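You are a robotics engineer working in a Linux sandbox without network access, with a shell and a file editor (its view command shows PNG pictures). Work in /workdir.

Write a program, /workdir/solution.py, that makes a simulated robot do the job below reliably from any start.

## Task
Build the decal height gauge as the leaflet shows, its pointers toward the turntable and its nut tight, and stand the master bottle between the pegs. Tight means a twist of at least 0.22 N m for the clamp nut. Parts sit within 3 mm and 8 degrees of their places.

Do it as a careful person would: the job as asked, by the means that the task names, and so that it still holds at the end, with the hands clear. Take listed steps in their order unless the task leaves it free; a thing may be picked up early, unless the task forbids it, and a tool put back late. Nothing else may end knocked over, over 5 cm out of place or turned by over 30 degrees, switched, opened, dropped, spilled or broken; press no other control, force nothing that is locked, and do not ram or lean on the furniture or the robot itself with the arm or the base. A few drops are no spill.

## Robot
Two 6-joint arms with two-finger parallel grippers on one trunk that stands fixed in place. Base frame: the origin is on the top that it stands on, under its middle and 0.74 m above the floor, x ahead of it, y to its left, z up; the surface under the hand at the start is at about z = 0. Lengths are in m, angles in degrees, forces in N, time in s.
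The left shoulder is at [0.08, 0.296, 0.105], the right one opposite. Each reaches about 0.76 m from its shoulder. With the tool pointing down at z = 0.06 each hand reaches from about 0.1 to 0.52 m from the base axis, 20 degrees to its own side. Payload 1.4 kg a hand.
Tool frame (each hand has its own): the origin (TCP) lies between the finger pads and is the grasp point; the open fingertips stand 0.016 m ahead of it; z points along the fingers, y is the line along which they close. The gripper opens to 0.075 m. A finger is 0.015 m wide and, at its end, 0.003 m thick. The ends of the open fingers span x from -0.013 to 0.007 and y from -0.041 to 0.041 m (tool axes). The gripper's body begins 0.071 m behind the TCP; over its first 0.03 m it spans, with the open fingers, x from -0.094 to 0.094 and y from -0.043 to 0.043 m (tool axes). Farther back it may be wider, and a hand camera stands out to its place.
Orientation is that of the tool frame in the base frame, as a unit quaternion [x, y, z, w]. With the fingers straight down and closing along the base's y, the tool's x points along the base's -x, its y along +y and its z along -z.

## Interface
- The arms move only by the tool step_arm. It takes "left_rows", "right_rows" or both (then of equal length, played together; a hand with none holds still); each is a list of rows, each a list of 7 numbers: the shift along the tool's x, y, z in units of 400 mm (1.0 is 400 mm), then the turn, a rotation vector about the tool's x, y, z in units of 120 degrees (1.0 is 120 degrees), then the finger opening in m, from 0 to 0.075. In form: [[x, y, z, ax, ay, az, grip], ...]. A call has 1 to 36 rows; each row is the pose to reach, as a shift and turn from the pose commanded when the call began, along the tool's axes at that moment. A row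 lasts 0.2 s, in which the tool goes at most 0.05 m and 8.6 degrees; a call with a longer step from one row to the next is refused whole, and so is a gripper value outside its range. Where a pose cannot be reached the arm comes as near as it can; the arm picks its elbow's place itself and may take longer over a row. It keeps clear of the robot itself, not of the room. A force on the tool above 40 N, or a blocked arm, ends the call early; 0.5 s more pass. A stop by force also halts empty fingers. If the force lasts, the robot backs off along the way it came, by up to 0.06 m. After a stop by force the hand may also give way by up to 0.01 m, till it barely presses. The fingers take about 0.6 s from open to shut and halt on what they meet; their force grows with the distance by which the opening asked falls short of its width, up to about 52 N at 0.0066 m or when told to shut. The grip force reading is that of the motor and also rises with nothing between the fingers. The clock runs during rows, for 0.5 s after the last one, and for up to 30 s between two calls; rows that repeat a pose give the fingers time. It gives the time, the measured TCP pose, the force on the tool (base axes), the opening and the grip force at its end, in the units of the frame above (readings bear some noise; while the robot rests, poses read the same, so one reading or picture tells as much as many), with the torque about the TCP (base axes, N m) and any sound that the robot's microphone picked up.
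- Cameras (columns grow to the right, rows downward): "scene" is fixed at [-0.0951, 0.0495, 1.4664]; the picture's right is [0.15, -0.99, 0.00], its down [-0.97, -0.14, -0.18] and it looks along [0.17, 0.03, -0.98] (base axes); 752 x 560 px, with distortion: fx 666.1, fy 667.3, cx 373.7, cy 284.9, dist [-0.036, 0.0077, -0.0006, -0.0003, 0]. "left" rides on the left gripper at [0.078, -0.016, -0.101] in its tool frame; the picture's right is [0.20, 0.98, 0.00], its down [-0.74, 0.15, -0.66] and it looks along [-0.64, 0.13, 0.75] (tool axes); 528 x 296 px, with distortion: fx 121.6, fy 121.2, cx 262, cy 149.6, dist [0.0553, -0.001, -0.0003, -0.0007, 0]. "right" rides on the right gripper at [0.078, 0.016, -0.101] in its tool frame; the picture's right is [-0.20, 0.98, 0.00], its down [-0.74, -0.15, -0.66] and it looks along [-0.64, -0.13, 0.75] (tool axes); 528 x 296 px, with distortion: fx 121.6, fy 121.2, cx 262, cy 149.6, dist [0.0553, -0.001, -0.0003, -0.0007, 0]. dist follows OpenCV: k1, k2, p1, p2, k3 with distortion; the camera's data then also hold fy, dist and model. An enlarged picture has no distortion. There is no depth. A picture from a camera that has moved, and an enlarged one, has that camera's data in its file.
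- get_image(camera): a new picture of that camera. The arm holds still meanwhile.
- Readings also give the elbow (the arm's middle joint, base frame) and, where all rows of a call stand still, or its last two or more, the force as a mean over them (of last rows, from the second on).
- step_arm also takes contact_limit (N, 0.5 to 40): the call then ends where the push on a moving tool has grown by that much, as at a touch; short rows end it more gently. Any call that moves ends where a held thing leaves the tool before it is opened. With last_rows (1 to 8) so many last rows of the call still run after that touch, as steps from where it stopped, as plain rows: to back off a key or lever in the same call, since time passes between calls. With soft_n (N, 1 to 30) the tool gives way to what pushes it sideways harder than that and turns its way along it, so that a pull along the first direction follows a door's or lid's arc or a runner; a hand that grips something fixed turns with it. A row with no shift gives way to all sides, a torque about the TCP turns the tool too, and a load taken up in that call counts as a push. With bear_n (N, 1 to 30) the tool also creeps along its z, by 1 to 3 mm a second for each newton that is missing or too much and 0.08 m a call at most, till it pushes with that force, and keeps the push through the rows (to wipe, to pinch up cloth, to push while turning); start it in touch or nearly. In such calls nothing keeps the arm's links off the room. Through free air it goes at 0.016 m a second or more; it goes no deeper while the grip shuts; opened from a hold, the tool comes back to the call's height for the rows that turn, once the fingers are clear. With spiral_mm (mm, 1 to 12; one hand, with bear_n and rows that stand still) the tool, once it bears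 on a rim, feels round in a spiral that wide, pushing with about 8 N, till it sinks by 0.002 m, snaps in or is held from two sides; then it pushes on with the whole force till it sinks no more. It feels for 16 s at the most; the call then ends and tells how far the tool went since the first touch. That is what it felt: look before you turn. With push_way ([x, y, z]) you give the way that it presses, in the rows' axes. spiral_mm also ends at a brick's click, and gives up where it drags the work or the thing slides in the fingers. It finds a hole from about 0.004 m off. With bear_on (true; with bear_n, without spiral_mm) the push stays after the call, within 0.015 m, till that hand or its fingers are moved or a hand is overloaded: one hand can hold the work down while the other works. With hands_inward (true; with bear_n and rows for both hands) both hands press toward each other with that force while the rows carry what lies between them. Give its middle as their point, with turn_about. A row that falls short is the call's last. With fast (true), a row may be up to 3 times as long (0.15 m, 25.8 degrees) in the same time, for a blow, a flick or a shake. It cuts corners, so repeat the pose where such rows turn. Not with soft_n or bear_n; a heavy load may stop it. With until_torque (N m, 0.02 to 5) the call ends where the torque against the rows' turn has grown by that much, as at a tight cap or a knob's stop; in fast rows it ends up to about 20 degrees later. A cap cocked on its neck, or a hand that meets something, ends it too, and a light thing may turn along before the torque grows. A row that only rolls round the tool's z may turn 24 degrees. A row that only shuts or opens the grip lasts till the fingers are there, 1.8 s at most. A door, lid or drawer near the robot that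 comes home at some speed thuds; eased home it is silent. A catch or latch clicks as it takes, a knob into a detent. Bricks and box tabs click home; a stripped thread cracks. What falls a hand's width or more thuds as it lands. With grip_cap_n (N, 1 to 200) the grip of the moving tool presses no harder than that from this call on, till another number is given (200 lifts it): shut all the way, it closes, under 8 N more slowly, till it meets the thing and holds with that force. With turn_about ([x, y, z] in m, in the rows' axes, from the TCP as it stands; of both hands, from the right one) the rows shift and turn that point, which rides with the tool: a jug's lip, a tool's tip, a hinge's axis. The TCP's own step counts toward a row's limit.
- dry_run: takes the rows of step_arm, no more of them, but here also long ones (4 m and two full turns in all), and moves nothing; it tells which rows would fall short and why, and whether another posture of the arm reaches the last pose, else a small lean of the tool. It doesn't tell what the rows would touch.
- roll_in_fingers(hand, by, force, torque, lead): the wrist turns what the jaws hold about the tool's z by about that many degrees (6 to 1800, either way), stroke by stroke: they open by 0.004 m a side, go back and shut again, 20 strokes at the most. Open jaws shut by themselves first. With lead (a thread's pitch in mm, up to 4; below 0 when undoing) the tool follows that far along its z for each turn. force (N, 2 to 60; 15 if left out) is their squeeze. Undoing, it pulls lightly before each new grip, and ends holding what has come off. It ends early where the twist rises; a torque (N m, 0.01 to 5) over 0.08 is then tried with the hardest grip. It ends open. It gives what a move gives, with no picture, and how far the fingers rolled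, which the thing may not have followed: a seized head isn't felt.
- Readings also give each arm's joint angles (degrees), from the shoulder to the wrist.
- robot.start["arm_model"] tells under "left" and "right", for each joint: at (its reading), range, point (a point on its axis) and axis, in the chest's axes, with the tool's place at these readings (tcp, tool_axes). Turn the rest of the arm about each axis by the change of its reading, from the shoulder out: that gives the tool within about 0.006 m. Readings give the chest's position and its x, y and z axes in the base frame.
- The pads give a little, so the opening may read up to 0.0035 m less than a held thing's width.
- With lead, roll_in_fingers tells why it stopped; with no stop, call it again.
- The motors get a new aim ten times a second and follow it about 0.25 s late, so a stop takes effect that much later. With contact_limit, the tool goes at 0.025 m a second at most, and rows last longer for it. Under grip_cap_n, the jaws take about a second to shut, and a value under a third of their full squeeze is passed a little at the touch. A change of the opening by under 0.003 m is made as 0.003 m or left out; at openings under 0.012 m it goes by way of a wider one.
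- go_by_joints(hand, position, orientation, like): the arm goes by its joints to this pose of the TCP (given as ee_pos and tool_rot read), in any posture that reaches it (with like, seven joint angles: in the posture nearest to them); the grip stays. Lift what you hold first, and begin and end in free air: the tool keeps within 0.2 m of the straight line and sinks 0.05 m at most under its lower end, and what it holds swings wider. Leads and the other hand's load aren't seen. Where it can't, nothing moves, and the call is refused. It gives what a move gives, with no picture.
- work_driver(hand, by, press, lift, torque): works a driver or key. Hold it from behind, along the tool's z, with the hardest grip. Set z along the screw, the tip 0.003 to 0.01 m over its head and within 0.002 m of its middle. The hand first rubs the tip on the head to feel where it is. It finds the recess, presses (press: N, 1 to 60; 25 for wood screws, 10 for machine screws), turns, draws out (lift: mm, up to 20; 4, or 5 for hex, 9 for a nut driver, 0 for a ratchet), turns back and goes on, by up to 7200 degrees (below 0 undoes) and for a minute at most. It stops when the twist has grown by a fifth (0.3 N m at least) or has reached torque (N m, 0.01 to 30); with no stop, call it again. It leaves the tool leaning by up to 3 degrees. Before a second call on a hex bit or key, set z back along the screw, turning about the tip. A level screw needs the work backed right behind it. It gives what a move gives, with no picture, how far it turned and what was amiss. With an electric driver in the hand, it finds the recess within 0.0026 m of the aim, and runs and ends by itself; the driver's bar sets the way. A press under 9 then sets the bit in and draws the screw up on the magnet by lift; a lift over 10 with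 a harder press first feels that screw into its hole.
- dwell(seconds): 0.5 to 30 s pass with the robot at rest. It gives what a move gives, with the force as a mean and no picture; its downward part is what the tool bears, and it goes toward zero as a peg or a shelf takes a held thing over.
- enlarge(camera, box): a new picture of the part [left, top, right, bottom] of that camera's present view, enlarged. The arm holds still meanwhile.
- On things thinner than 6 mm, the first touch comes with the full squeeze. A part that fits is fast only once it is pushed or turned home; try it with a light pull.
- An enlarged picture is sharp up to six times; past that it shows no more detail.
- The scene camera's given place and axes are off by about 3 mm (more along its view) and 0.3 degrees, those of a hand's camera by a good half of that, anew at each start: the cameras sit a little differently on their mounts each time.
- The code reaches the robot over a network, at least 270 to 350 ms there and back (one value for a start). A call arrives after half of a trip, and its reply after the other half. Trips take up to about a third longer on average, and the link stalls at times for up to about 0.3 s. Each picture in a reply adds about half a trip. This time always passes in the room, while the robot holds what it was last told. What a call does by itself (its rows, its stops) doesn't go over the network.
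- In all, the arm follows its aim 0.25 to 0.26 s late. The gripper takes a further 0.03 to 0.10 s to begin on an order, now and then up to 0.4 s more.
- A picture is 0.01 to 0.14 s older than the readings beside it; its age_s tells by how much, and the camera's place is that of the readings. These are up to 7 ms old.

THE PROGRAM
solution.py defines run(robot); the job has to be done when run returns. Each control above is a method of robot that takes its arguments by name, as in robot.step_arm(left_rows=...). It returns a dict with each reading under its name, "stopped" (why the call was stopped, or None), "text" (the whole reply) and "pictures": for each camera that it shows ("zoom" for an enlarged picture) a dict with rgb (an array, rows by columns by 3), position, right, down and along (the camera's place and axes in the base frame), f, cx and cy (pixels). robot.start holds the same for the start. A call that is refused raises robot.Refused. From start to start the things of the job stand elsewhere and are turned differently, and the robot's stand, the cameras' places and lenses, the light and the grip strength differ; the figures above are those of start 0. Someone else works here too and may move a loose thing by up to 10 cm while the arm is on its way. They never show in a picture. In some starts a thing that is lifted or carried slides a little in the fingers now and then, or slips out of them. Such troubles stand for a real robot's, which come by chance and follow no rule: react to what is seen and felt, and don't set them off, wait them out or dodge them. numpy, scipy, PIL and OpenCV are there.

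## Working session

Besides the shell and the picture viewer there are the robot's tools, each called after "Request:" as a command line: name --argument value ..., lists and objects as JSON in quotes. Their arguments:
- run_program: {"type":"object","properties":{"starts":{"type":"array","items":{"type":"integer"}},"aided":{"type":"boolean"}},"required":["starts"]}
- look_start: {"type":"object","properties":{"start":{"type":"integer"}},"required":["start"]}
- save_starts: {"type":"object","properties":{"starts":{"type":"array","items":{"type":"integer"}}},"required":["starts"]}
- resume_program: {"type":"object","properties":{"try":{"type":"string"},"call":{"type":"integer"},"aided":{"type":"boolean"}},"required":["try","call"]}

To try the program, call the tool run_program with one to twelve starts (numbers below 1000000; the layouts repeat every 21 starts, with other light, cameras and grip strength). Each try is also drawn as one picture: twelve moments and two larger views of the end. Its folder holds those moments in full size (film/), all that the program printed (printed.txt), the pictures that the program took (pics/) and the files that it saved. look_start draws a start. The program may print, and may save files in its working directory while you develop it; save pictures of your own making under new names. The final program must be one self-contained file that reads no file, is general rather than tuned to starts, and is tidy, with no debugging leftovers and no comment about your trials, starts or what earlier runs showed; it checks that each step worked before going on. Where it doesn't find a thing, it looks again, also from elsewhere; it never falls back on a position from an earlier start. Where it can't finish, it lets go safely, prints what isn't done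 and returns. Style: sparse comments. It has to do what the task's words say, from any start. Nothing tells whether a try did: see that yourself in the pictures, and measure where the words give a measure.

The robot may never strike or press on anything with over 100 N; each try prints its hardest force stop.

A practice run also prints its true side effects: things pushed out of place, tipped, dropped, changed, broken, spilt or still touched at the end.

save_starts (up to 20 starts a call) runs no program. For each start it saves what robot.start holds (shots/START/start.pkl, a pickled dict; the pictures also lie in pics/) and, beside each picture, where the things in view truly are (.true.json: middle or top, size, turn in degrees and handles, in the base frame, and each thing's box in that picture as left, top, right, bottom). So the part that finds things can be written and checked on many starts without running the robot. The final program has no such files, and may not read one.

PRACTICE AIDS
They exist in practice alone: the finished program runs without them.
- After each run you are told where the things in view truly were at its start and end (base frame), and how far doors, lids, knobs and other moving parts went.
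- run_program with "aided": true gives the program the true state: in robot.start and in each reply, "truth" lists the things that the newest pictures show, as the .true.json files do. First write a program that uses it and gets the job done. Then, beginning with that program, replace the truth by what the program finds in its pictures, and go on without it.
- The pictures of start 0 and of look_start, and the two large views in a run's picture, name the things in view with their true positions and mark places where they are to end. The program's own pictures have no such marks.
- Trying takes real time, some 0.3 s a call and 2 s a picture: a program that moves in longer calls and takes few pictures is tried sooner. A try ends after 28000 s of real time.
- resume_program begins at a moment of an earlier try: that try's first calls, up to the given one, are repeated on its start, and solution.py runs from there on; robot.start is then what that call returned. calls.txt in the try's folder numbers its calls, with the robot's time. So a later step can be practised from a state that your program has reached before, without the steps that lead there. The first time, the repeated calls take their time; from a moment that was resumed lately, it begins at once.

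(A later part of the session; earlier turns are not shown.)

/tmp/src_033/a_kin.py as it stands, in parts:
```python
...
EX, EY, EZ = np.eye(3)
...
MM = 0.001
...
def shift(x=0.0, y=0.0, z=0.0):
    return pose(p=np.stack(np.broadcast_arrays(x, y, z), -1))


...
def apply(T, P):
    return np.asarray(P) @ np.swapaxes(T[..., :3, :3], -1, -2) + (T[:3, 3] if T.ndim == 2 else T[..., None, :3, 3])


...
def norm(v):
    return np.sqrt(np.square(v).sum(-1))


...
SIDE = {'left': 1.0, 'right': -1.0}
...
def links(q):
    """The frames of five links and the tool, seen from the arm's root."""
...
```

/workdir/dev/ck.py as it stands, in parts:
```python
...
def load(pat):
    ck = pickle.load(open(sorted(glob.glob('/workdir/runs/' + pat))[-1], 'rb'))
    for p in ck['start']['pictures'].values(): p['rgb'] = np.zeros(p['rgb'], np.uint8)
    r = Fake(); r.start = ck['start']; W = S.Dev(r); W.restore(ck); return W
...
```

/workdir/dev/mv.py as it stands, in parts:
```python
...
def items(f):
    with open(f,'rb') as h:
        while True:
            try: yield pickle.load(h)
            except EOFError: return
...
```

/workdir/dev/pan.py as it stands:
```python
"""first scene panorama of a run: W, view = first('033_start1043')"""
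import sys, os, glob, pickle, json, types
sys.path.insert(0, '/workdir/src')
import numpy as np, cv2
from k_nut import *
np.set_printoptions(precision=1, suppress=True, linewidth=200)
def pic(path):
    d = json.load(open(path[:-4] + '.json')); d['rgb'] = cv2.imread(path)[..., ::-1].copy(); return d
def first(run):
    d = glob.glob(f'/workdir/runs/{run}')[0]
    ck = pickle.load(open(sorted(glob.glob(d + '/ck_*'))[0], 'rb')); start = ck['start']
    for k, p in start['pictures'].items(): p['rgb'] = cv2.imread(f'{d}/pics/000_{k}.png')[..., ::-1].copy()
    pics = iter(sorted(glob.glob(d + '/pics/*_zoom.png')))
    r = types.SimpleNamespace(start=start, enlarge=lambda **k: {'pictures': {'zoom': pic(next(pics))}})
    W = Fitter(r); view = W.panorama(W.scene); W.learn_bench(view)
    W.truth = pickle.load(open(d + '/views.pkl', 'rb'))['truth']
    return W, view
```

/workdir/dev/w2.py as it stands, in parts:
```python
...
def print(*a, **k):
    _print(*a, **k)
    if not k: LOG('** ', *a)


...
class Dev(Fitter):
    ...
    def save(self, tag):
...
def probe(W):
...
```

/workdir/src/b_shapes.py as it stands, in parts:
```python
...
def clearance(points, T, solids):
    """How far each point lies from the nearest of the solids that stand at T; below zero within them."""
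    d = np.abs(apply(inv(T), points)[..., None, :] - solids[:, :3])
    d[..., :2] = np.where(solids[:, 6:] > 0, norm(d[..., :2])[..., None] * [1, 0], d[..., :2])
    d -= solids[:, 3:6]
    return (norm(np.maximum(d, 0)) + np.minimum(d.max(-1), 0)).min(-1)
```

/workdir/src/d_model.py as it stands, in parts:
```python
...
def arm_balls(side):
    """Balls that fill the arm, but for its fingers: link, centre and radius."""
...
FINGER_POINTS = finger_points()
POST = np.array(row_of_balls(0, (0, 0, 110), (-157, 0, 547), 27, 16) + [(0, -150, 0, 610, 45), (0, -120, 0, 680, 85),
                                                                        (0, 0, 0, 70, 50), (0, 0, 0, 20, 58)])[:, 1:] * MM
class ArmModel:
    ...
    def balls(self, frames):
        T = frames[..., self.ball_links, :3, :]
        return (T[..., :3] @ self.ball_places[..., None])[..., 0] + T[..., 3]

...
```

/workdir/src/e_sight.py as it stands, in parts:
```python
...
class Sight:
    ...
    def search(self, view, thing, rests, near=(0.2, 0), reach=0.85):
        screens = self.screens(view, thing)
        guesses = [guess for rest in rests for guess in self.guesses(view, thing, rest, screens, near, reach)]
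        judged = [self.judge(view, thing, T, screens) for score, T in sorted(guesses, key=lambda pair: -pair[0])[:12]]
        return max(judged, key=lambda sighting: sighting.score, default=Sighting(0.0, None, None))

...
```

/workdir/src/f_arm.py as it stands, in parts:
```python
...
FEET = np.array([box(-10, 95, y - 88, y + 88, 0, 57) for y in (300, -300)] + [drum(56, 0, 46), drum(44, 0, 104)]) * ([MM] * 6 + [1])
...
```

```bash
cd /workdir; rm resume.txt; cd dev; cat > body.py <<'E'
from pan import *
import re, collections
def data():
    free, hit, why = [], [], collections.Counter()
    for hand, aims, txt, other in pickle.load(open('/workdir/runs/035_start1043/probe.pkl', 'rb')):
        s = SIDE[hand]; m = re.search(r'\(row (\d+): ([^;]*); short by ([\d.]+) m and ([\d.]+)', txt)
        if 'every row is in reach' in txt: free += [(s, q) for q in aims[20:]]; why['free'] += 1; continue
        if not m: why[txt[:60]] += 1; continue
        k = int(m.group(1)) - 1; why[m.group(2)[:40]] += 1
        free += [(s, q) for q in aims[max(k - 4, 0):k]]
        if 'would meet' in m.group(2) and float(m.group(4)) < 20: hit.append((s, aims[k], m.group(2), float(m.group(3)), aims[k - 1]))
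    for hand, tilt, i, q, txt in pickle.load(open('/workdir/runs/034_start123/probe.pkl', 'rb')):
        if 'every row is in reach' in txt: free.append((SIDE[hand], q))
    return free, hit, why
def frames(rows): return np.array([shift(0.06, 0.3 * r[0], 0.105) @ links(r[1]) for r in rows])
if __name__ == '__main__':
    free, hit, why = data(); print(len(free), len(hit), why)
    def parts(rows):
        out = []
        for r, F in zip(rows, frames(rows)):
            B = arm_balls(r[0]); L = B[:, 0].astype(int); C = (F[L, :3, :3] @ (B[:, 1:4, None] * MM))[..., 0] + F[L, :3, 3]; R = B[:, 4] * MM
            fp = np.vstack([FINGER_POINTS + 0.015 * EY, (FINGER_POINTS + 0.015 * EY) * [1, -1, 1]]); fp = apply(F[5], fp)
            cam = (L == 5) & (B[:, 3] < -100); palm = (L == 5) & ~cam
            G = {'fing': (fp, np.zeros(len(fp))), 'palm': (C[palm], R[palm]), 'cam': (C[cam], R[cam]), 'l4': (C[L == 4], R[L == 4]), 'l3': (C[L == 3], R[L == 3]), 'l2': (C[L == 2], R[L == 2])}
            d = {}
            for n, (c, rr) in G.items():
                d[n, 'post'] = (norm(c[:, None] - POST[:-2, :3]) - POST[:-2, 3] - rr[:, None]).min()
                d[n, 'foot'] = (clearance(c, np.eye(4), FEET[2:]) - rr).min()
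                d[n, 'mount'] = (clearance(c, np.eye(4), FEET[:2]) - rr).min()
                if n in ('fing', 'palm', 'cam', 'l4'):
                    for k in (0, 1): d[n, f'l{k}'] = (norm(c[:, None] - C[L == k]) - R[L == k] - rr[:, None]).min()
            out.append(d)
        return list(out[0]), np.array([list(d.values()) for d in out]) * 1000
    keys, Df = parts(free); keys, Dh = parts(hit)
    lim = np.percentile(Df, 0.1, axis=0); best = (Dh - lim).argmin(1)
    for k, key in enumerate(keys):
        e = (Dh - lim)[best == k, k]
        print(key, 'free least', np.sort(Df[:, k])[[0, 3, 10, 30]].round(), 'hits', len(e), np.percentile(e, [10, 50, 90, 100]).round() if len(e) else '')
E
OMP_NUM_THREADS=1 PYTHONPATH=.:$PYTHONPATH python body.py
```

```text
4379 772 Counter({"the arm would meet the robot's body": 760, 'free': 71, 'the arm would meet the other arm': 35, 'joint 6 at its end (1 is at the shoulder': 9, 'joint 4 at its end (1 is at the shoulder': 3, 'joint 4, 6 at its end (1 is at the shoul': 2})
('fing', 'post') free least [-23. -15. -10.  -2.] hits 27 [-6.  8. 15. 16.]
('fing', 'foot') free least [-8. -6. -4.  1.] hits 28 [-3.  4. 15. 22.]
('fing', 'mount') free least [-28. -20. -13.  -6.] hits 105 [ 11.  31.  54. 137.]
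('fing', 'l0') free least [-14. -10.  -5.  -1.] hits 39 [ 0. 12. 24. 34.]
('fing', 'l1') free least [18. 20. 22. 28.] hits 32 [-4. 11. 39. 51.]
('palm', 'post') free least [-14. -11.  -4.   3.] hits 30 [-12.   4.  14.  17.]
('palm', 'foot') free least [-10.  -9.  -3.   7.] hits 21 [-0. 11. 40. 44.]
('palm', 'mount') free least [-28. -20. -17.  -7.] hits 25 [ 3. 25. 48. 81.]
('palm', 'l0') free least [-22. -15. -11.  -4.] hits 24 [ 4. 12. 19. 26.]
('palm', 'l1') free least [11. 13. 15. 21.] hits 79 [ 6. 14. 34. 44.]
('cam', 'post') free least [-14. -14. -11.  -5.] hits 26 [-15.  -4.   4.  74.]
('cam', 'foot') free least [-14. -11.   0.  12.] hits 5 [-8. 21. 60. 75.]
('cam', 'mount') free least [-31. -25. -18.  -1.] hits 22 [ 12.  27.  61. 132.]
('cam', 'l0') free least [-21. -19. -14.  -7.] hits 54 [ 2. 10. 15. 41.]
('cam', 'l1') free least [-13. -12. -10.  -8.] hits 177 [-3.  5. 14. 33.]
('l4', 'post') free least [-4.  1.  7. 20.] hits 8 [-18. -15.  -5.  -1.]
('l4', 'foot') free least [-23.  -9.  17.  27.] hits 2 [-26. -12.   2.   5.]
('l4', 'mount') free least [-21. -15.  -9.  16.] hits 0 
('l4', 'l0') free least [-14.  -5.   4.  11.] hits 5 [-13.  -4.  -2.  -2.]
('l4', 'l1') free least [25. 29. 31. 40.] hits 24 [ 1. 12. 32. 34.]
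('l3', 'post') free least [-30. -25. -12.   0.] hits 10 [-36. -18.   5.  15.]
('l3', 'foot') free least [-27. -18.  -9.   6.] hits 8 [-21.  -3.  10.  29.]
('l3', 'mount') free least [-8. 12. 30. 63.] hits 2 [-26. -17.  -8.  -6.]
('l2', 'post') free least [-21. -17.  -8.  20.] hits 15 [-13.  42.  95. 113.]
('l2', 'foot') free least [11. 19. 37. 75.] hits 4 [-22. -21.  -6.  -0.]
('l2', 'mount') free least [ 18.  37.  55. 101.] hits 0 
```

```bash
cd /workdir/dev; cat > body2.py <<'E'
from body import *
from scipy.optimize import least_squares
free, hit, why = data(); hit = [h for h in hit if 'body' in h[2]]
edge = []
for s, q, _, short, p in hit:
    step = norm(links(q)[5][:3, 3] - links(p)[5][:3, 3])
    edge.append((s, q + (p - q) * min(short / max(step, 1e-4), 1)))
free = free[::2]
rows = edge + free; F = frames(rows); S = np.array([r[0] for r in rows]); ne = len(edge)
F[:, :, :3, 3] *= 1000
def seg(P, a, b):
    d = b - a; t = np.clip(((P - a) * d).sum(-1) / (d * d).sum(-1), 0, 1); return norm(P - a - t[..., None] * d)
def model(balls, link, body):
    pos = balls[None, :, :3] * np.c_[np.ones(len(S)), S, np.ones(len(S))][:, None]
    C = (F[:, link, :3, :3] @ pos[..., None])[..., 0] + F[:, link, :3, 3]; out = []
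    for k, b in enumerate(body):
        if k < 2: X = C
        elif k == 2: X = C * np.c_[np.ones(len(S)), S, np.ones(len(S))][:, None]
        else: X = (np.swapaxes(F[:, k - 3, None, :3, :3], -1, -2) @ (C - F[:, k - 3, None, :3, 3])[..., None])[..., 0]
        d = seg(X, b[:3], b[3:6]) - b[6] - balls[:, 3]
        if k >= 2: d = np.where(link < 4, 999, d)
        out.append(d)
    return np.stack(out, -1)
link = np.array([5] * 7 + [4, 3, 2, 2])
balls0 = np.array([(0, 0, -10, 25), (-20, 0, -45, 40), (-60, 0, -75, 45), (0, 0, -85, 45), (0, 0, -140, 40), (87, -19, -112, 25), (45, -10, -115, 20), (0, 0, 0, 35), (60, 0, 55, 40), (70, 0, 60, 40), (170, 0, 60, 40)], float)
body0 = np.array([(0, 0, 110, -157, 0, 547, 27), (0, 0, 0, 0, 0, 70, 50), (60, 260, 20, 60, 340, 20, 40), (0, 0, -75, 20, 0, -12, 50), (0, 0, 45, 0, 0, 225, 48)], float)
def split(x): return x[:balls0.size].reshape(-1, 4), x[balls0.size:].reshape(-1, 7)
x0 = np.r_[balls0.ravel(), body0.ravel()]
def res(x, soft):
    b, c = split(x); d = model(b, link, c).reshape(len(S), -1); m = d.min(1); d = m - soft * np.log(np.exp(-(d - m[:, None]) / soft).sum(1))
    return np.r_[d[:ne], np.minimum(d[ne:], 0), 0.03 * (x - x0)]
if __name__ == '__main__':
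    x = x0
    for soft, sc in ((3, 8), (1, 4), (0.5, 3)):
        x = least_squares(res, x, args=(soft,), loss='soft_l1', f_scale=sc, max_nfev=25).x; r = res(x, 0.01)
        print(np.percentile(r[:ne], [1, 5, 25, 50, 75, 95, 99]), np.percentile(r[ne:len(S)], [0.1, 1, 3]), flush=True)
    b, c = split(x); d = model(b, link, c)[:ne]; who = d.reshape(ne, -1).argmin(1); cnt = np.bincount(who, minlength=d[0].size).reshape(d[0].shape)
    print(np.c_[link, b.round(), cnt].astype(int)); print(c.round()); np.save('/tmp/body.npy', x)
E
time OMP_NUM_THREADS=1 PYTHONPATH=.:$PYTHONPATH python body2.py; grep -n "def links" -A22 ../src/a_kin.py
```

```text
110:def links(q):
111-    """The frames of five links and the tool, seen from the arm's root."""
112-    frames = [spin(q[..., 0])]
113-    for j in range(1, 6):
114-        frames.append(frames[-1] @ pose(turns(JOINT_AXES[j], q[..., j]), JOINT_PLACES[j]))
115-    frames[5] = frames[5] @ TOOL
116-    return np.stack(frames, -3)
117-
118-
119-def joint_lines(frames):
120-    return frames[[0, 1, 2, 3, 4, 4], :3, 3], frames[[0, 1, 2, 3, 4, 4], :3, JOINT_AXES]
121-
122-
123-def jacobian(frames, point):
124-    P, A = joint_lines(frames)
125-    return np.vstack([np.cross(A, point - P).T, A.T])
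126-
127-
128-def solve_joints(T):
129-    """Joint angles for a tool pose seen from the root, whatever their limits; NaN where it is out of reach."""
130-    wrist = T @ inv(TOOL)
131-    w = wrist[..., :3, 3]
132-    swing, out = np.arctan2(w[..., 1], w[..., 0]), norm(w[..., :2])Traceback (most recent call last):
  File "/workdir/dev/body2.py", line 35, in <module>
    x = least_squares(res, x, args=(soft,), loss='soft_l1', f_scale=sc, max_nfev=25).x; r = res(x, 0.01)
        ~~~~~~~~~~~~~^^^^^^^^^^^^^^^^^^^^^^^^^^^^^^^^^^^^^^^^^^^^^^^^^^^^^^^^^^^^^^^
    return func(*args, **kwargs)
    vector_fun = VectorFunction(
        fun_wrapped,
    ...<6 lines>...
        workers=workers
    )
    self._update_fun()
    ~~~~~~~~~~~~~~~~^^
    self.f = self.fun_wrapped(xp_copy(self.x))
             ~~~~~~~~~~~~~~~~^^^^^^^^^^^^^^^^^
    return np.atleast_1d(self.fun(x))
                         ~~~~~~~~^^^
    return self.f(x, *self.args, **self.kwargs)
           ~~~~~~^^^^^^^^^^^^^^^^^^^^^^^^^^^^^^
  File "/workdir/dev/body2.py", line 30, in res
    b, c = split(x); d = model(b, link, c).reshape(len(S), -1); m = d.min(1); d = m - soft * np.log(np.exp(-(d - m[:, None]) / soft).sum(1))
                         ~~~~~^^^^^^^^^^^^
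  File "/workdir/dev/body2.py", line 15, in model
    C = (F[:, link, :3, :3] @ pos[..., None])[..., 0] + F[:, link, :3, 3]; out = []
        ~~~~~~~~~~~~~~~~~~~~~~~~~~~~~~~~~~~~~~~~~~~~~~^~~~~~~~~~~~~~~~~~~
ValueError: operands could not be broadcast together with shapes (2927,11,3) (11,2927,3) 

real	0m0.800s
user	0m0.736s
sys	0m0.044s
```

```bash
cd /workdir; ls; ls dev; wc -l src/*; cat dev/body.py; cat dev/body2.py
```

```text
build.py
dev
pics
runs
shots
solution.py
src
start0
aa.py
an7.py
bias.py
blk.py
body.py
body2.py
bundle.py
cal.py
ck.py
colours.pkl
colours.py
data.py
dbg.py
det.py
dt.py
e1.py
e2.py
e3.py
e4.py
e5.py
e6.py
e7.py
e8.py
fing.py
fp.py
hs.py
kin.py
lag.py
lf.py
lg.sh
meas.py
mesh.py
mont.py
mv.py
near.py
pan.py
plan.py
probe.py
probe2.py
probe3.py
probe4.py
ref.py
reg.py
reg2.py
reg3.py
rv.py
shapes.py
slide.py
t.py
top.py
tr.py
true.pkl
vis.py
w.py
w2.py
x0.py
x1.py
yaw.py
   146 src/a_kin.py
   179 src/b_shapes.py
   342 src/c_vision.py
   207 src/d_model.py
   266 src/e_sight.py
   172 src/f_arm.py
   151 src/g_room.py
   189 src/h_plan.py
   202 src/i_job.py
   349 src/j_build.py
   135 src/k_nut.py
  2338 total
from pan import *
import re, collections
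def data():
    free, hit, why = [], [], collections.Counter()
    for hand, aims, txt, other in pickle.load(open('/workdir/runs/035_start1043/probe.pkl', 'rb')):
        s = SIDE[hand]; m = re.search(r'\(row (\d+): ([^;]*); short by ([\d.]+) m and ([\d.]+)', txt)
        if 'every row is in reach' in txt: free += [(s, q) for q in aims[20:]]; why['free'] += 1; continue
        if not m: why[txt[:60]] += 1; continue
        k = int(m.group(1)) - 1; why[m.group(2)[:40]] += 1
        free += [(s, q) for q in aims[max(k - 4, 0):k]]
        if 'would meet' in m.group(2) and float(m.group(4)) < 20: hit.append((s, aims[k], m.group(2), float(m.group(3)), aims[k - 1]))
    for hand, tilt, i, q, txt in pickle.load(open('/workdir/runs/034_start123/probe.pkl', 'rb')):
        if 'every row is in reach' in txt: free.append((SIDE[hand], q))
    return free, hit, why
def frames(rows): return np.array([shift(0.06, 0.3 * r[0], 0.105) @ links(r[1]) for r in rows])
if __name__ == '__main__':
    free, hit, why = data(); print(len(free), len(hit), why)
    def parts(rows):
        out = []
        for r, F in zip(rows, frames(rows)):
            B = arm_balls(r[0]); L = B[:, 0].astype(int); C = (F[L, :3, :3] @ (B[:, 1:4, None] * MM))[..., 0] + F[L, :3, 3]; R = B[:, 4] * MM
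            fp = np.vstack([FINGER_POINTS + 0.015 * EY, (FINGER_POINTS + 0.015 * EY) * [1, -1, 1]]); fp = apply(F[5], fp)
            cam = (L == 5) & (B[:, 3] < -100); palm = (L == 5) & ~cam
            G = {'fing': (fp, np.zeros(len(fp))), 'palm': (C[palm], R[palm]), 'cam': (C[cam], R[cam]), 'l4': (C[L == 4], R[L == 4]), 'l3': (C[L == 3], R[L == 3]), 'l2': (C[L == 2], R[L == 2])}
            d = {}
            for n, (c, rr) in G.items():
                d[n, 'post'] = (norm(c[:, None] - POST[:-2, :3]) - POST[:-2, 3] - rr[:, None]).min()
                d[n, 'foot'] = (clearance(c, np.eye(4), FEET[2:]) - rr).min()
                d[n, 'mount'] = (clearance(c, np.eye(4), FEET[:2]) - rr).min()
                if n in ('fing', 'palm', 'cam', 'l4'):
                    for k in (0, 1): d[n, f'l{k}'] = (norm(c[:, None] - C[L == k]) - R[L == k] - rr[:, None]).min()
            out.append(d)
        return list(out[0]), np.array([list(d.values()) for d in out]) * 1000
    keys, Df = parts(free); keys, Dh = parts(hit)
    lim = np.percentile(Df, 0.1, axis=0); best = (Dh - lim).argmin(1)
    for k, key in enumerate(keys):
        e = (Dh - lim)[best == k, k]
        print(key, 'free least', np.sort(Df[:, k])[[0, 3, 10, 30]].round(), 'hits', len(e), np.percentile(e, [10, 50, 90, 100]).round() if len(e) else '')
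from body import *
from scipy.optimize import least_squares
free, hit, why = data(); hit = [h for h in hit if 'body' in h[2]]
edge = []
for s, q, _, short, p in hit:
    step = norm(links(q)[5][:3, 3] - links(p)[5][:3, 3])
    edge.append((s, q + (p - q) * min(short / max(step, 1e-4), 1)))
free = free[::2]
rows = edge + free; F = frames(rows); S = np.array([r[0] for r in rows]); ne = len(edge)
F[:, :, :3, 3] *= 1000
def seg(P, a, b):
    d = b - a; t = np.clip(((P - a) * d).sum(-1) / (d * d).sum(-1), 0, 1); return norm(P - a - t[..., None] * d)
def model(balls, link, body):
    pos = balls[None, :, :3] * np.c_[np.ones(len(S)), S, np.ones(len(S))][:, None]
    C = (F[:, link, :3, :3] @ pos[..., None])[..., 0] + F[:, link, :3, 3]; out = []
    for k, b in enumerate(body):
        if k < 2: X = C
        elif k == 2: X = C * np.c_[np.ones(len(S)), S, np.ones(len(S))][:, None]
        else: X = (np.swapaxes(F[:, k - 3, None, :3, :3], -1, -2) @ (C - F[:, k - 3, None, :3, 3])[..., None])[..., 0]
        d = seg(X, b[:3], b[3:6]) - b[6] - balls[:, 3]
        if k >= 2: d = np.where(link < 4, 999, d)
        out.append(d)
    return np.stack(out, -1)
link = np.array([5] * 7 + [4, 3, 2, 2])
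balls0 = np.array([(0, 0, -10, 25), (-20, 0, -45, 40), (-60, 0, -75, 45), (0, 0, -85, 45), (0, 0, -140, 40), (87, -19, -112, 25), (45, -10, -115, 20), (0, 0, 0, 35), (60, 0, 55, 40), (70, 0, 60, 40), (170, 0, 60, 40)], float)
body0 = np.array([(0, 0, 110, -157, 0, 547, 27), (0, 0, 0, 0, 0, 70, 50), (60, 260, 20, 60, 340, 20, 40), (0, 0, -75, 20, 0, -12, 50), (0, 0, 45, 0, 0, 225, 48)], float)
def split(x): return x[:balls0.size].reshape(-1, 4), x[balls0.size:].reshape(-1, 7)
x0 = np.r_[balls0.ravel(), body0.ravel()]
def res(x, soft):
    b, c = split(x); d = model(b, link, c).reshape(len(S), -1); m = d.min(1); d = m - soft * np.log(np.exp(-(d - m[:, None]) / soft).sum(1))
    return np.r_[d[:ne], np.minimum(d[ne:], 0), 0.03 * (x - x0)]
if __name__ == '__main__':
    x = x0
    for soft, sc in ((3, 8), (1, 4), (0.5, 3)):
        x = least_squares(res, x, args=(soft,), loss='soft_l1', f_scale=sc, max_nfev=25).x; r = res(x, 0.01)
        print(np.percentile(r[:ne], [1, 5, 25, 50, 75, 95, 99]), np.percentile(r[ne:len(S)], [0.1, 1, 3]), flush=True)
    b, c = split(x); d = model(b, link, c)[:ne]; who = d.reshape(ne, -1).argmin(1); cnt = np.bincount(who, minlength=d[0].size).reshape(d[0].shape)
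    print(np.c_[link, b.round(), cnt].astype(int)); print(c.round()); np.save('/tmp/body.npy', x)
```

```bash
cd /workdir; cat src/g_room.py src/h_plan.py
```

```text
from f_arm import *
# ---
class Room:
    """All that one arm must keep clear of."""
    MARGIN = 0.018

    def __init__(self, sight, arm, ceiling=0.0, alone=False, without=()):
        self.arm, self.ceiling, self.dice = arm, ceiling, sight.dice
        self.things = [(thing, thing.pose, thing.middle) for thing in sight.known() if thing not in (arm.load, *without)]
        self.walls = inv(sight.plate.pose)
        self.balls = np.vstack([POST[:-2], arm.other.hull(arm.other.frames)[:2 if alone else None]])
        self.margins = np.where(arm.ball_links == 5, 3 * MM, 9 * MM)

    def to_things(self, points, radii, lowered=0.0):
        least = np.minimum(points[..., 2] - radii - self.ceiling + lowered, 0.06)
        seen = apply(self.walls, points)
        least = np.minimum(least, np.minimum(BENCH[1, 0] - seen[..., 0], seen[..., 1] - BENCH[0, 1]) - radii - 0.006)
        radii = np.broadcast_to(radii, least.shape)
        flat, low, high = points.reshape(-1, 3), points.min((0, 1)) - 0.1, points.max((0, 1)) + 0.1
        for thing, T, middle in self.things:
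            size = thing.kind.shape.radius
            if (middle > low - size).all() and (middle < high + size).all():
                near = (np.square(flat - middle).sum(1).reshape(least.shape) < np.square(radii + size + 0.03))
                gaps = clearance(points[near], T, thing.kind.solids) - radii[near] - thing.vague
                least[near] = np.minimum(least[near], gaps)
        return least.min(1)

    @staticmethod
    def to_balls(points, radii, centres, sizes):
        square = np.square(points).sum(-1)[..., None] + np.square(centres).sum(-1)[..., None, :]
        square -= 2 * points @ np.swapaxes(centres, -1, -2)
        return (np.sqrt(np.maximum(square, 0)) - sizes - radii[:, None]).min((1, 2))

    def gaps(self, angles, gap, load=None, coarse=False):
        """For each posture the least room about the arm, its fingers at that gap and the points that they hold."""
        arm, link = self.arm, self.arm.ball_links
        frames = arm.root.pose @ links(angles)
        balls, radii = arm.balls(frames), arm.radii + self.margins
        finger = FINGER_POINTS[::3 if coarse else 1] + np.broadcast_to(gap, len(angles))[:, None, None] * EY / 2
        held = [] if load is None else [np.broadcast_to(load, (len(angles), *load.shape))]
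        tips = apply(frames[:, 5], np.hstack([finger, finger * [1, -1, 1], *held]))
        high = balls[:, link > 1], radii[link > 1]
        hand = np.hstack([balls[:, link > 3], tips[:, ::5]]), np.append(radii[link > 3], 0 * tips[0, ::5, 0] + 0.008)
        upper = balls[:, link == 1], radii[link == 1], self.ceiling
        return np.min([self.to_things(*high), self.to_things(*upper), self.to_things(tips, 0.0),
                       (clearance(balls[:, link == 5], np.eye(4), FEET[:2]) - arm.radii[link == 5]).min(1),
                       (clearance(hand[0], np.eye(4), FEET[2:]) - hand[1]).min(1) + 0.003,
                       self.to_balls(*high, self.balls[:, :3], self.balls[:, 3]),
                       self.to_balls(*hand, self.balls[:, :3], self.balls[:, 3]),
                       self.to_balls(*hand, balls[:, link < 2], arm.radii[link < 2]),
                       self.to_balls(hand[0][:, 4:], hand[1][4:], balls[:, link == 2], arm.radii[link == 2]) + 0.02,
                       norm(frames[:, 4, :2, 3] - frames[:, 0, :2, 3]) - 0.07], 0)

    def to_body(self, angles):
        """The room between the hand and the robot's body, which the robot itself keeps wide."""
        arm, body = self.arm, np.vstack([POST, MOUNTS])
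        frames = arm.origin @ links(angles - arm.belief.x[arm.zeros])
        fist, own = apply(frames[:, 5], FIST[:, :3]), arm.ball_links < 2
        return np.minimum(self.to_balls(fist, FIST[:, 3], body[:, :3], body[:, 3]),
                          self.to_balls(fist, FIST[:, 3], arm.balls(frames)[:, own], arm.radii[own]))

    def unease(self, angles):
        """The cost of postures: near their joints' ends, stretched, near the robot's body, or like ones that failed."""
        swing, elbow, yaw, roll = np.abs(angles[:, 0]), angles[:, 2], np.abs(angles[:, 4]), np.abs(angles[:, 5])
        return (0.15 * np.maximum(0, 10 - self.arm.leeway(angles) / DEG) + np.maximum(0, 0.6 - self.to_body(angles) / 0.014) ** 2
                + 0.5 * yaw + 0.25 * roll + 3 * np.minimum(elbow + 0.2, 0) ** 2 + np.maximum(swing - 1.7, 0)
                + sum(2.5 * np.exp(-norm(angles - failed) / 0.4) for failed in self.arm.shunned))

    def path(self, start, end, gap):
        """Corners of a free way between two postures, or None."""
        arm, dice = self.arm, self.dice
        load = arm.load and apply(inv(arm.pose) @ arm.load.pose, arm.load.kind.shape.skin[::1 if arm.load.kind.height > 0.1 else 4])
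        ends = np.array([start, end])
        tight, weights = self.gaps(ends, gap, load, True) - 0.002, np.array([0.35, 0.4, 0.35, 0.22, 0.17, 0.08])
        closest = min(self.to_body(ends).min() - 0.002, 0.008)
        if tight[1] < -0.007 - self.ceiling:
            return None

        def far(a, b):
            return norm((a - b) * weights)

        def free_part(a, b):
            """The postures on the straight way from a to b, up to the first that is too tight."""
            way = np.linspace(a, b, int(far(a, b) / 0.012) + 2)
            for first in range(1, len(way), 12):
                part = way[first:first + 12]
                need = np.minimum((tight + 0.12 * far(part[:, None], ends)).min(1), self.MARGIN)
                blocked = (self.gaps(part, gap, load, True) < need) | (self.to_body(part) < closest)
                if blocked.any():
                    return way[:first + blocked.argmax()]
            return way

        def free(a, b):
            return np.allclose(free_part(a, b)[-1], b)

        def grow(tree, aim):
            branch = tree[far(np.array([way[-1] for way in tree]), aim).argmin()]
            way = free_part(branch[-1], aim)
            if len(way) > 2 or np.allclose(way[-1], aim):
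                tree += [branch + [posture] for posture in way[:0:-8][::-1]]
                return tree[-1]
            return None

        def raised(angles, by):
            T = shift(z=by) @ links(angles)[5]
            for lean in np.arange(0, 70, 5) * DEG:
                higher = solve_joints(pose(rot(-lean * turns(2, angles[0])[:, 1]) @ T[:3, :3], T[:3, 3]))
                if arm.leeway(higher) > 2 * DEG:
                    return higher
            return angles

        def shortened(way):
            short = [way[0]]
            while len(way) > 1:
                way = way[next((k for k in range(len(way) - 1, 1, -1) if free(way[0], way[k])), 1):]
                short.append(way[0])
            return short

        if free(start, end):
            return [start, end]
        heights = links(ends)[:, 5, 2, 3] + arm.origin[2, 3]
        for level in (0.09, 0.13, 0.18, 0.25, 0.32, 0.4, 0.48):
            way = [start, *(raised(a, max(level - z, 0.02)) for a, z in zip(ends, heights)), end]
            if all(free(a, b) for a, b in zip(way, way[1:])):
                return shortened(way)
        trees = [[start]], [[end]]
        for (tree, angles), by in itertools.product(zip(trees, ends), (0.03, 0.07, 0.12, 0.2, 0.3)):
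            grow(tree, raised(angles, by))
        for k in range(5000):
            own, other = trees[k % 2], trees[1 - k % 2]
            near = own[dice.integers(len(own))][-1] if k % 3 else start + (end - start) * dice.uniform()
            aim = near + dice.normal(0, dice.uniform(0.2, 1.0), 6) * [0.6, 0.3, 0.8, 1, 1, 1]
            aim = np.clip(aim, arm.low + 5 * DEG, arm.high - 5 * DEG)
            branch = grow(own, aim)
            meeting = branch and grow(other, branch[-1])
            if meeting and np.allclose(meeting[-1], branch[-1]):
                return shortened((branch + meeting[-2::-1])[::-1 if k % 2 else 1])
        return None


class Station:
    """Where a part rests, on what, how far it must rise to come free, and whether it is threaded on the column."""

    def __init__(self, local, parent=None, depth=0.0, threaded=False):
        self.local, self.parent, self.depth, self.threaded = local, parent, depth, threaded

    def at(self, height):
        return (self.parent.pose if self.parent else np.eye(4)) @ shift(z=height) @ self.local

    def height_of(self, T):
        return float((self.at(1) - self.at(0))[:3, 3] @ (T - self.at(0))[:3, 3])
from g_room import *
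# ---
# Choosing how to take a part. A stance gives the tool in the part's frame, how far short of its station it must let
# go, how far it rises from there, and the slant at which it comes to a part that the closing jaws will turn.

Stance = namedtuple('Stance', 'cost tool short rise slant opening angles', defaults=[None] * 5)
Move = namedtuple('Move', 'cost arm grip pick place station')
Pull = namedtuple('Pull', 'cost arm tool way angles')
NO_MOVE = Move(math.inf, *[None] * 5)
TILTS = np.array([-57, -43, -32, -24, -12, 0, 10, 20, 28, 35, 42, 45, 47, 51, 54, 57, 61, 66, 78, 90, 102, 114, 122]) * DEG
SPARE = 0.005  # Between an open finger and its part.
FINGER_END = (FINGER_RINGS[:, :2].reshape(-1, 3) + [0.6, 0, 1]) * MM - PAD
FINGERTIP = np.array([0, 0, 0.0158])


def cheapest(moves):
    return min(moves, key=lambda move: move.cost, default=NO_MOVE)


def stands(T):
    return T[2, 2] > 0.9


def copies(kind, T, tool):
    """The turns about its axis that leave a part alike; of a lying round one, those that keep the jaws level."""
    if kind.folds or abs(T[2, 2]) > 0.9:
        return spin(np.arange(kind.folds or 24) * 2 * math.pi / (kind.folds or 24))
    return spin(math.atan2(T[2, 1], T[2, 0]) - math.atan2(tool[1, 1], tool[0, 1]) + np.array([1, -1]) * math.pi / 2)


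def grasps(kind, T):
    """Poses of the tool in the frame of a part that rests as at T, but for the part's symmetry; by grip and tilt."""
    found, up = {}, T[2, :3]
    for hold in kind.grips:
        for tilt in TILTS:
            height = max(hold.z, kind.floor + 2 * MM - (FINGER_END @ aimed(0, tilt)[2, :3]).min())
            tool = spin(hold.heading) @ shift(hold.ahead, 0, height) @ aimed(0, tilt) @ shift(*-PAD)
            if not stands(T):
                tools = [tool for tool in copies(kind, T, tool) @ tool if abs((T @ tool)[2, 1]) < 0.1]
                if not tools:
                    continue
                tool = min(tools, key=lambda tool: (T @ tool)[2, 2])
                sunk = T[2, 3] + (kind.shape.a @ up).min() + 2 * MM - apply(T @ tool, FINGER_END + PAD)[:, 2].min()
                tool = shift(*up * max(sunk, 0)) @ tool
            if height < kind.height + 4.5 * MM:
                found[hold, tilt] = tool
    return found


def slants(kind, rest, T, width):
    """Turns of the tool: about its fingers for a slim round part that stands, else about the upright."""
    if kind.folds or not stands(rest):
        return [T[2, :3] * angle * DEG for angle in (-28, -14, 14, 28)]
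    return [EZ * angle * DEG for angle in (-33, -20, 20, 33) if width * abs(angle) < 0.55 and T[2, 0] < -0.7]


def stances(room, kind, stations, tools, slanted=False):
    """For each station, and each grasp that works there, the best way to hold the tool."""
    arm, rows, best = room.arm, [], [{} for _ in stations]
    for n, station in enumerate(stations):
        rest = station.at(0)
        top, middle = apply(rest, kind.shape.a)[:, 2].max(), apply(rest, kind.shape.middle)
        for (hold, tilt), base in tools.items():
            for tool in copies(kind, rest, base) @ base:
                T, short = rest @ tool, 0.0
                if abs(T[2, 1]) > 0.1 or T[2, 2] > 0.1:
                    continue
                if station.threaded and T[2, 2] < -0.45:
                    palm = apply(tool, (0, 0, -0.059))
                    headroom = palm[2] + (palm[:2] @ tool[:2, 2] + 0.004 * abs(T[2, 0])) / T[2, 2] - 0.008
                    short = max(0.0, station.depth - headroom)
                rise = max(station.depth + 0.02, top + 0.012 - T[2, 3] - ((FINGER_END + PAD) @ T[2, :3]).min())
                lever = norm((T[:3, :3] @ PAD + T[:3, 3] - middle)[:2])
                cost = short / 0.03 + 1.2 * (T[2, 0] + 0.15) ** 2 + 1.5 * hold.awkward + 400 * lever ** 2
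                cost += 0.4 * kind.weight * (1 - T[2, 2] ** 2)
                for turn in [0 * EZ] + (slants(kind, rest, T, hold.width) if slanted else []):
                    slant = shift(*PAD) @ pose(rot(turn)) @ shift(*-PAD) if turn.any() else np.eye(4)
                    opening = hold.width + 2 * SPARE + 0.022 * norm(turn)
                    rows.append((n, (hold, tilt), T @ slant, Stance(cost + 7 * norm(turn), tool, short, rise, slant, opening)))
    if not rows:
        return best
    heights = np.array([np.linspace(row[3].short, row[3].rise, 3) for row in rows])
    angles = arm.solve(shift(z=heights) @ np.array([row[2] for row in rows])[:, None])
    ok = np.flatnonzero((arm.leeway(angles).min(1) > 2.5 * DEG) & (np.abs(angles[:, :, 4]) < 70 * DEG).all(1))
    for part in np.array_split(ok, len(ok) // 100 + 1) if len(ok) else ():
        postures = angles[part].reshape(-1, 6)
        gaps = room.gaps(postures, np.repeat([rows[i][3].opening for i in part], 3)).reshape(-1, 3).min(1)
        costs = room.unease(postures).reshape(-1, 3).max(1) + 0.7 * np.maximum(0, 2 - gaps / MM)
        for i, cost in zip(part[gaps > 0.6 * MM], costs[gaps > 0.6 * MM]):
            n, key, T, stance = rows[i]
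            stance = stance._replace(cost=stance.cost + cost, angles=angles[i, 0])
            best[n][key] = cheapest([stance, best[n].get(key, stance)])
    return best


def best_move(arm, picks, places, station):
    return cheapest(Move(picks[key].cost + places[key].cost, arm, key[0], picks[key], places[key], station) for key in places)


def free_stations(sight, room, thing, rest, aside=False):
    """Free places on the bench for a part, in several turns: where both arms reach, or out of their ways."""
    kind, dice = thing.kind, np.random.default_rng(2)
    points = ground((0.25, 0), (0.4, 0.8), 0.03, 0.03).reshape(-1, 3)
    points = points[sight.on_bench(points, 0.06)]
    roots = np.array([arm.origin[:3, 3] for arm in sight.arms])
    reach = norm((points[:, None] - roots)[..., :2])
    rank = reach.max(1) + dice.uniform(0, 0.15, len(points))
    if aside:
        goals = [other.middle for other in sight.known() if other is sight.plate or other.name in ORDER and other is not thing]
        ways = np.vstack([np.linspace(root, goal, 15) for root in roots for goal in goals if norm(goal - root) < 0.76])
        rank = -np.minimum(norm((points[:, None] - ways)[..., :2]).min(1), 0.2) + dice.uniform(0, 0.03, len(points))
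    handy = (reach.min(1) > 0.2) & (reach.min(1) < 0.55) & (norm(points[:, :2]) > 0.14)
    points = points[handy][np.argsort(rank[handy])]
    stations, centred = [], shift(*-apply(rest, kind.shape.middle) * [1, 1, 0]) @ rest
    folds = kind.folds if stands(rest) else 1
    yaws = np.arange(0, 360 / folds, 30) * DEG if folds else [0.0]
    for yaw in yaws:
        T = shift(points[:, 0], points[:, 1]) @ spin(yaw) @ centred
        outline = apply(T, kind.shape.skin[::8]) * [1, 1, 0] + [0, 0, 0.006]
        free = (room.to_things(outline, 0.0, 1.0) > 0.02) & sight.on_bench(outline, 0.03).all(1)
        stations += [Station(U) for U in T[free][:max(5, 24 // len(yaws))]]
    return stations


class Planner:
    """Plans for one part, as if certain others were out of the way."""

    def __init__(self, sight, thing, source, without=()):
        self.sight, self.thing, self.source = sight, thing, source
        self.tools = grasps(thing.kind, source.at(0))
        self.rooms = [Room(sight, arm, alone=True, without=without) for arm in sight.arms]
        self.rooms_after = [Room(sight, arm, alone=True, without=(thing, *without)) for arm in sight.arms]

    def picks(self, slanted):
        found = [stances(room, self.thing.kind, [self.source], self.tools, slanted)[0] for room in self.rooms]
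        return [{key: stance for key, stance in picks.items() if not stance.short} for picks in found]

    def moves(self, picks, stations, tools):
        """For each station the best move that starts with one of each arm's picks."""
        places = [stances(room, self.thing.kind, stations, {key: tools[key] for key in pick})
                  for room, pick in zip(self.rooms_after, picks)]
        return [cheapest(best_move(arm, pick, place[n], station) for arm, pick, place in zip(self.sight.arms, picks, places))
                for n, station in enumerate(stations)]

    def move_toward(self, target, slanted):
        """A move to the target, or to a free place from which the part can get there."""
        kind, picks = self.thing.kind, self.picks(slanted)
        best = self.moves(picks, [target], self.tools)[0]
        for rest in kind.rests[:1 if stands(self.source.at(0)) else 2]:
            if best.cost > 8 and any(picks):
                stations, tools = free_stations(self.sight, self.rooms_after[0], self.thing, rest), grasps(kind, rest)
                ends = [stances(room, kind, [target], tools)[0] for room in self.rooms_after]
                for first, second in zip(self.moves(picks, stations, self.tools), self.moves(ends, stations, tools)):
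                    best = cheapest([best, first._replace(cost=first.cost + second.cost + 2)])
        return best

    def move_aside(self):
        stations = free_stations(self.sight, self.rooms_after[0], self.thing, np.eye(4), True)
        moves = self.moves(self.picks(False), stations, self.tools)
        return cheapest(move._replace(cost=move.cost + 0.1 * n) for n, move in enumerate(moves))

    def pulls(self, room):
        """Ways to draw a flat part nearer by a fingertip in its hole; the hand lies on its side to reach so far."""
        arm, kind, rest = room.arm, self.thing.kind, self.source.at(0)
        out = rest[:2, 3] - arm.origin[:2, 3]
        if not (stands(rest) and kind.height < 1.3 * kind.grips[0].width and norm(out) > 0.5) or self.source.depth:
            return
        bearing, hole = math.atan2(out[1], out[0]), apply(rest, (0, 0, kind.height - 4 * MM))
        outline = apply(rest, kind.shape.skin[::4]) + [0, 0, 0.004]
        for length, swerve in itertools.product((0.1, 0.065, 0.03), (0, -25, 25, -50, 50)):
            way = -length * turns(2, bearing + swerve * DEG)[:, 0]
            steps = np.vstack([0.025 * EZ, np.linspace(0 * way, way, 5), way + 0.025 * EZ])
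            if room.to_things(outline + steps[2:6, None], 0.0, 1.0).min() < 2 * MM:
                continue
            for tilt, heading, roll in itertools.product((35, 42, 48, 53, 57), (0, -15, 15, -30, 30), (-90, 90)):
                T = shift(*hole) @ aimed(bearing + heading * DEG, tilt * DEG) @ spin(roll * DEG) @ shift(*-FINGERTIP)
                angles = arm.solve(shift(*steps.T) @ T)
                if arm.leeway(angles).min() > 2.5 * DEG and room.gaps(angles, 0.0, None, True).min() > 1.5 * MM:
                    cost = room.unease(angles).max() + tilt / 20 + abs(swerve) / 30 + 12 - 40 * length
                    yield Pull(cost, arm, shift(*-rest[:3, 3]) @ T, way, angles[1])

    def plan(self, target):
        """The next step that brings the part nearer to its target."""
        best = self.move_toward(target, False)
        if best.cost > 10 and not self.source.depth:
            best = cheapest([best, self.move_toward(target, True)])
        if best.cost > 14:
            best = cheapest([best, *(pull for room in self.rooms_after for pull in self.pulls(room))])
        return best
```

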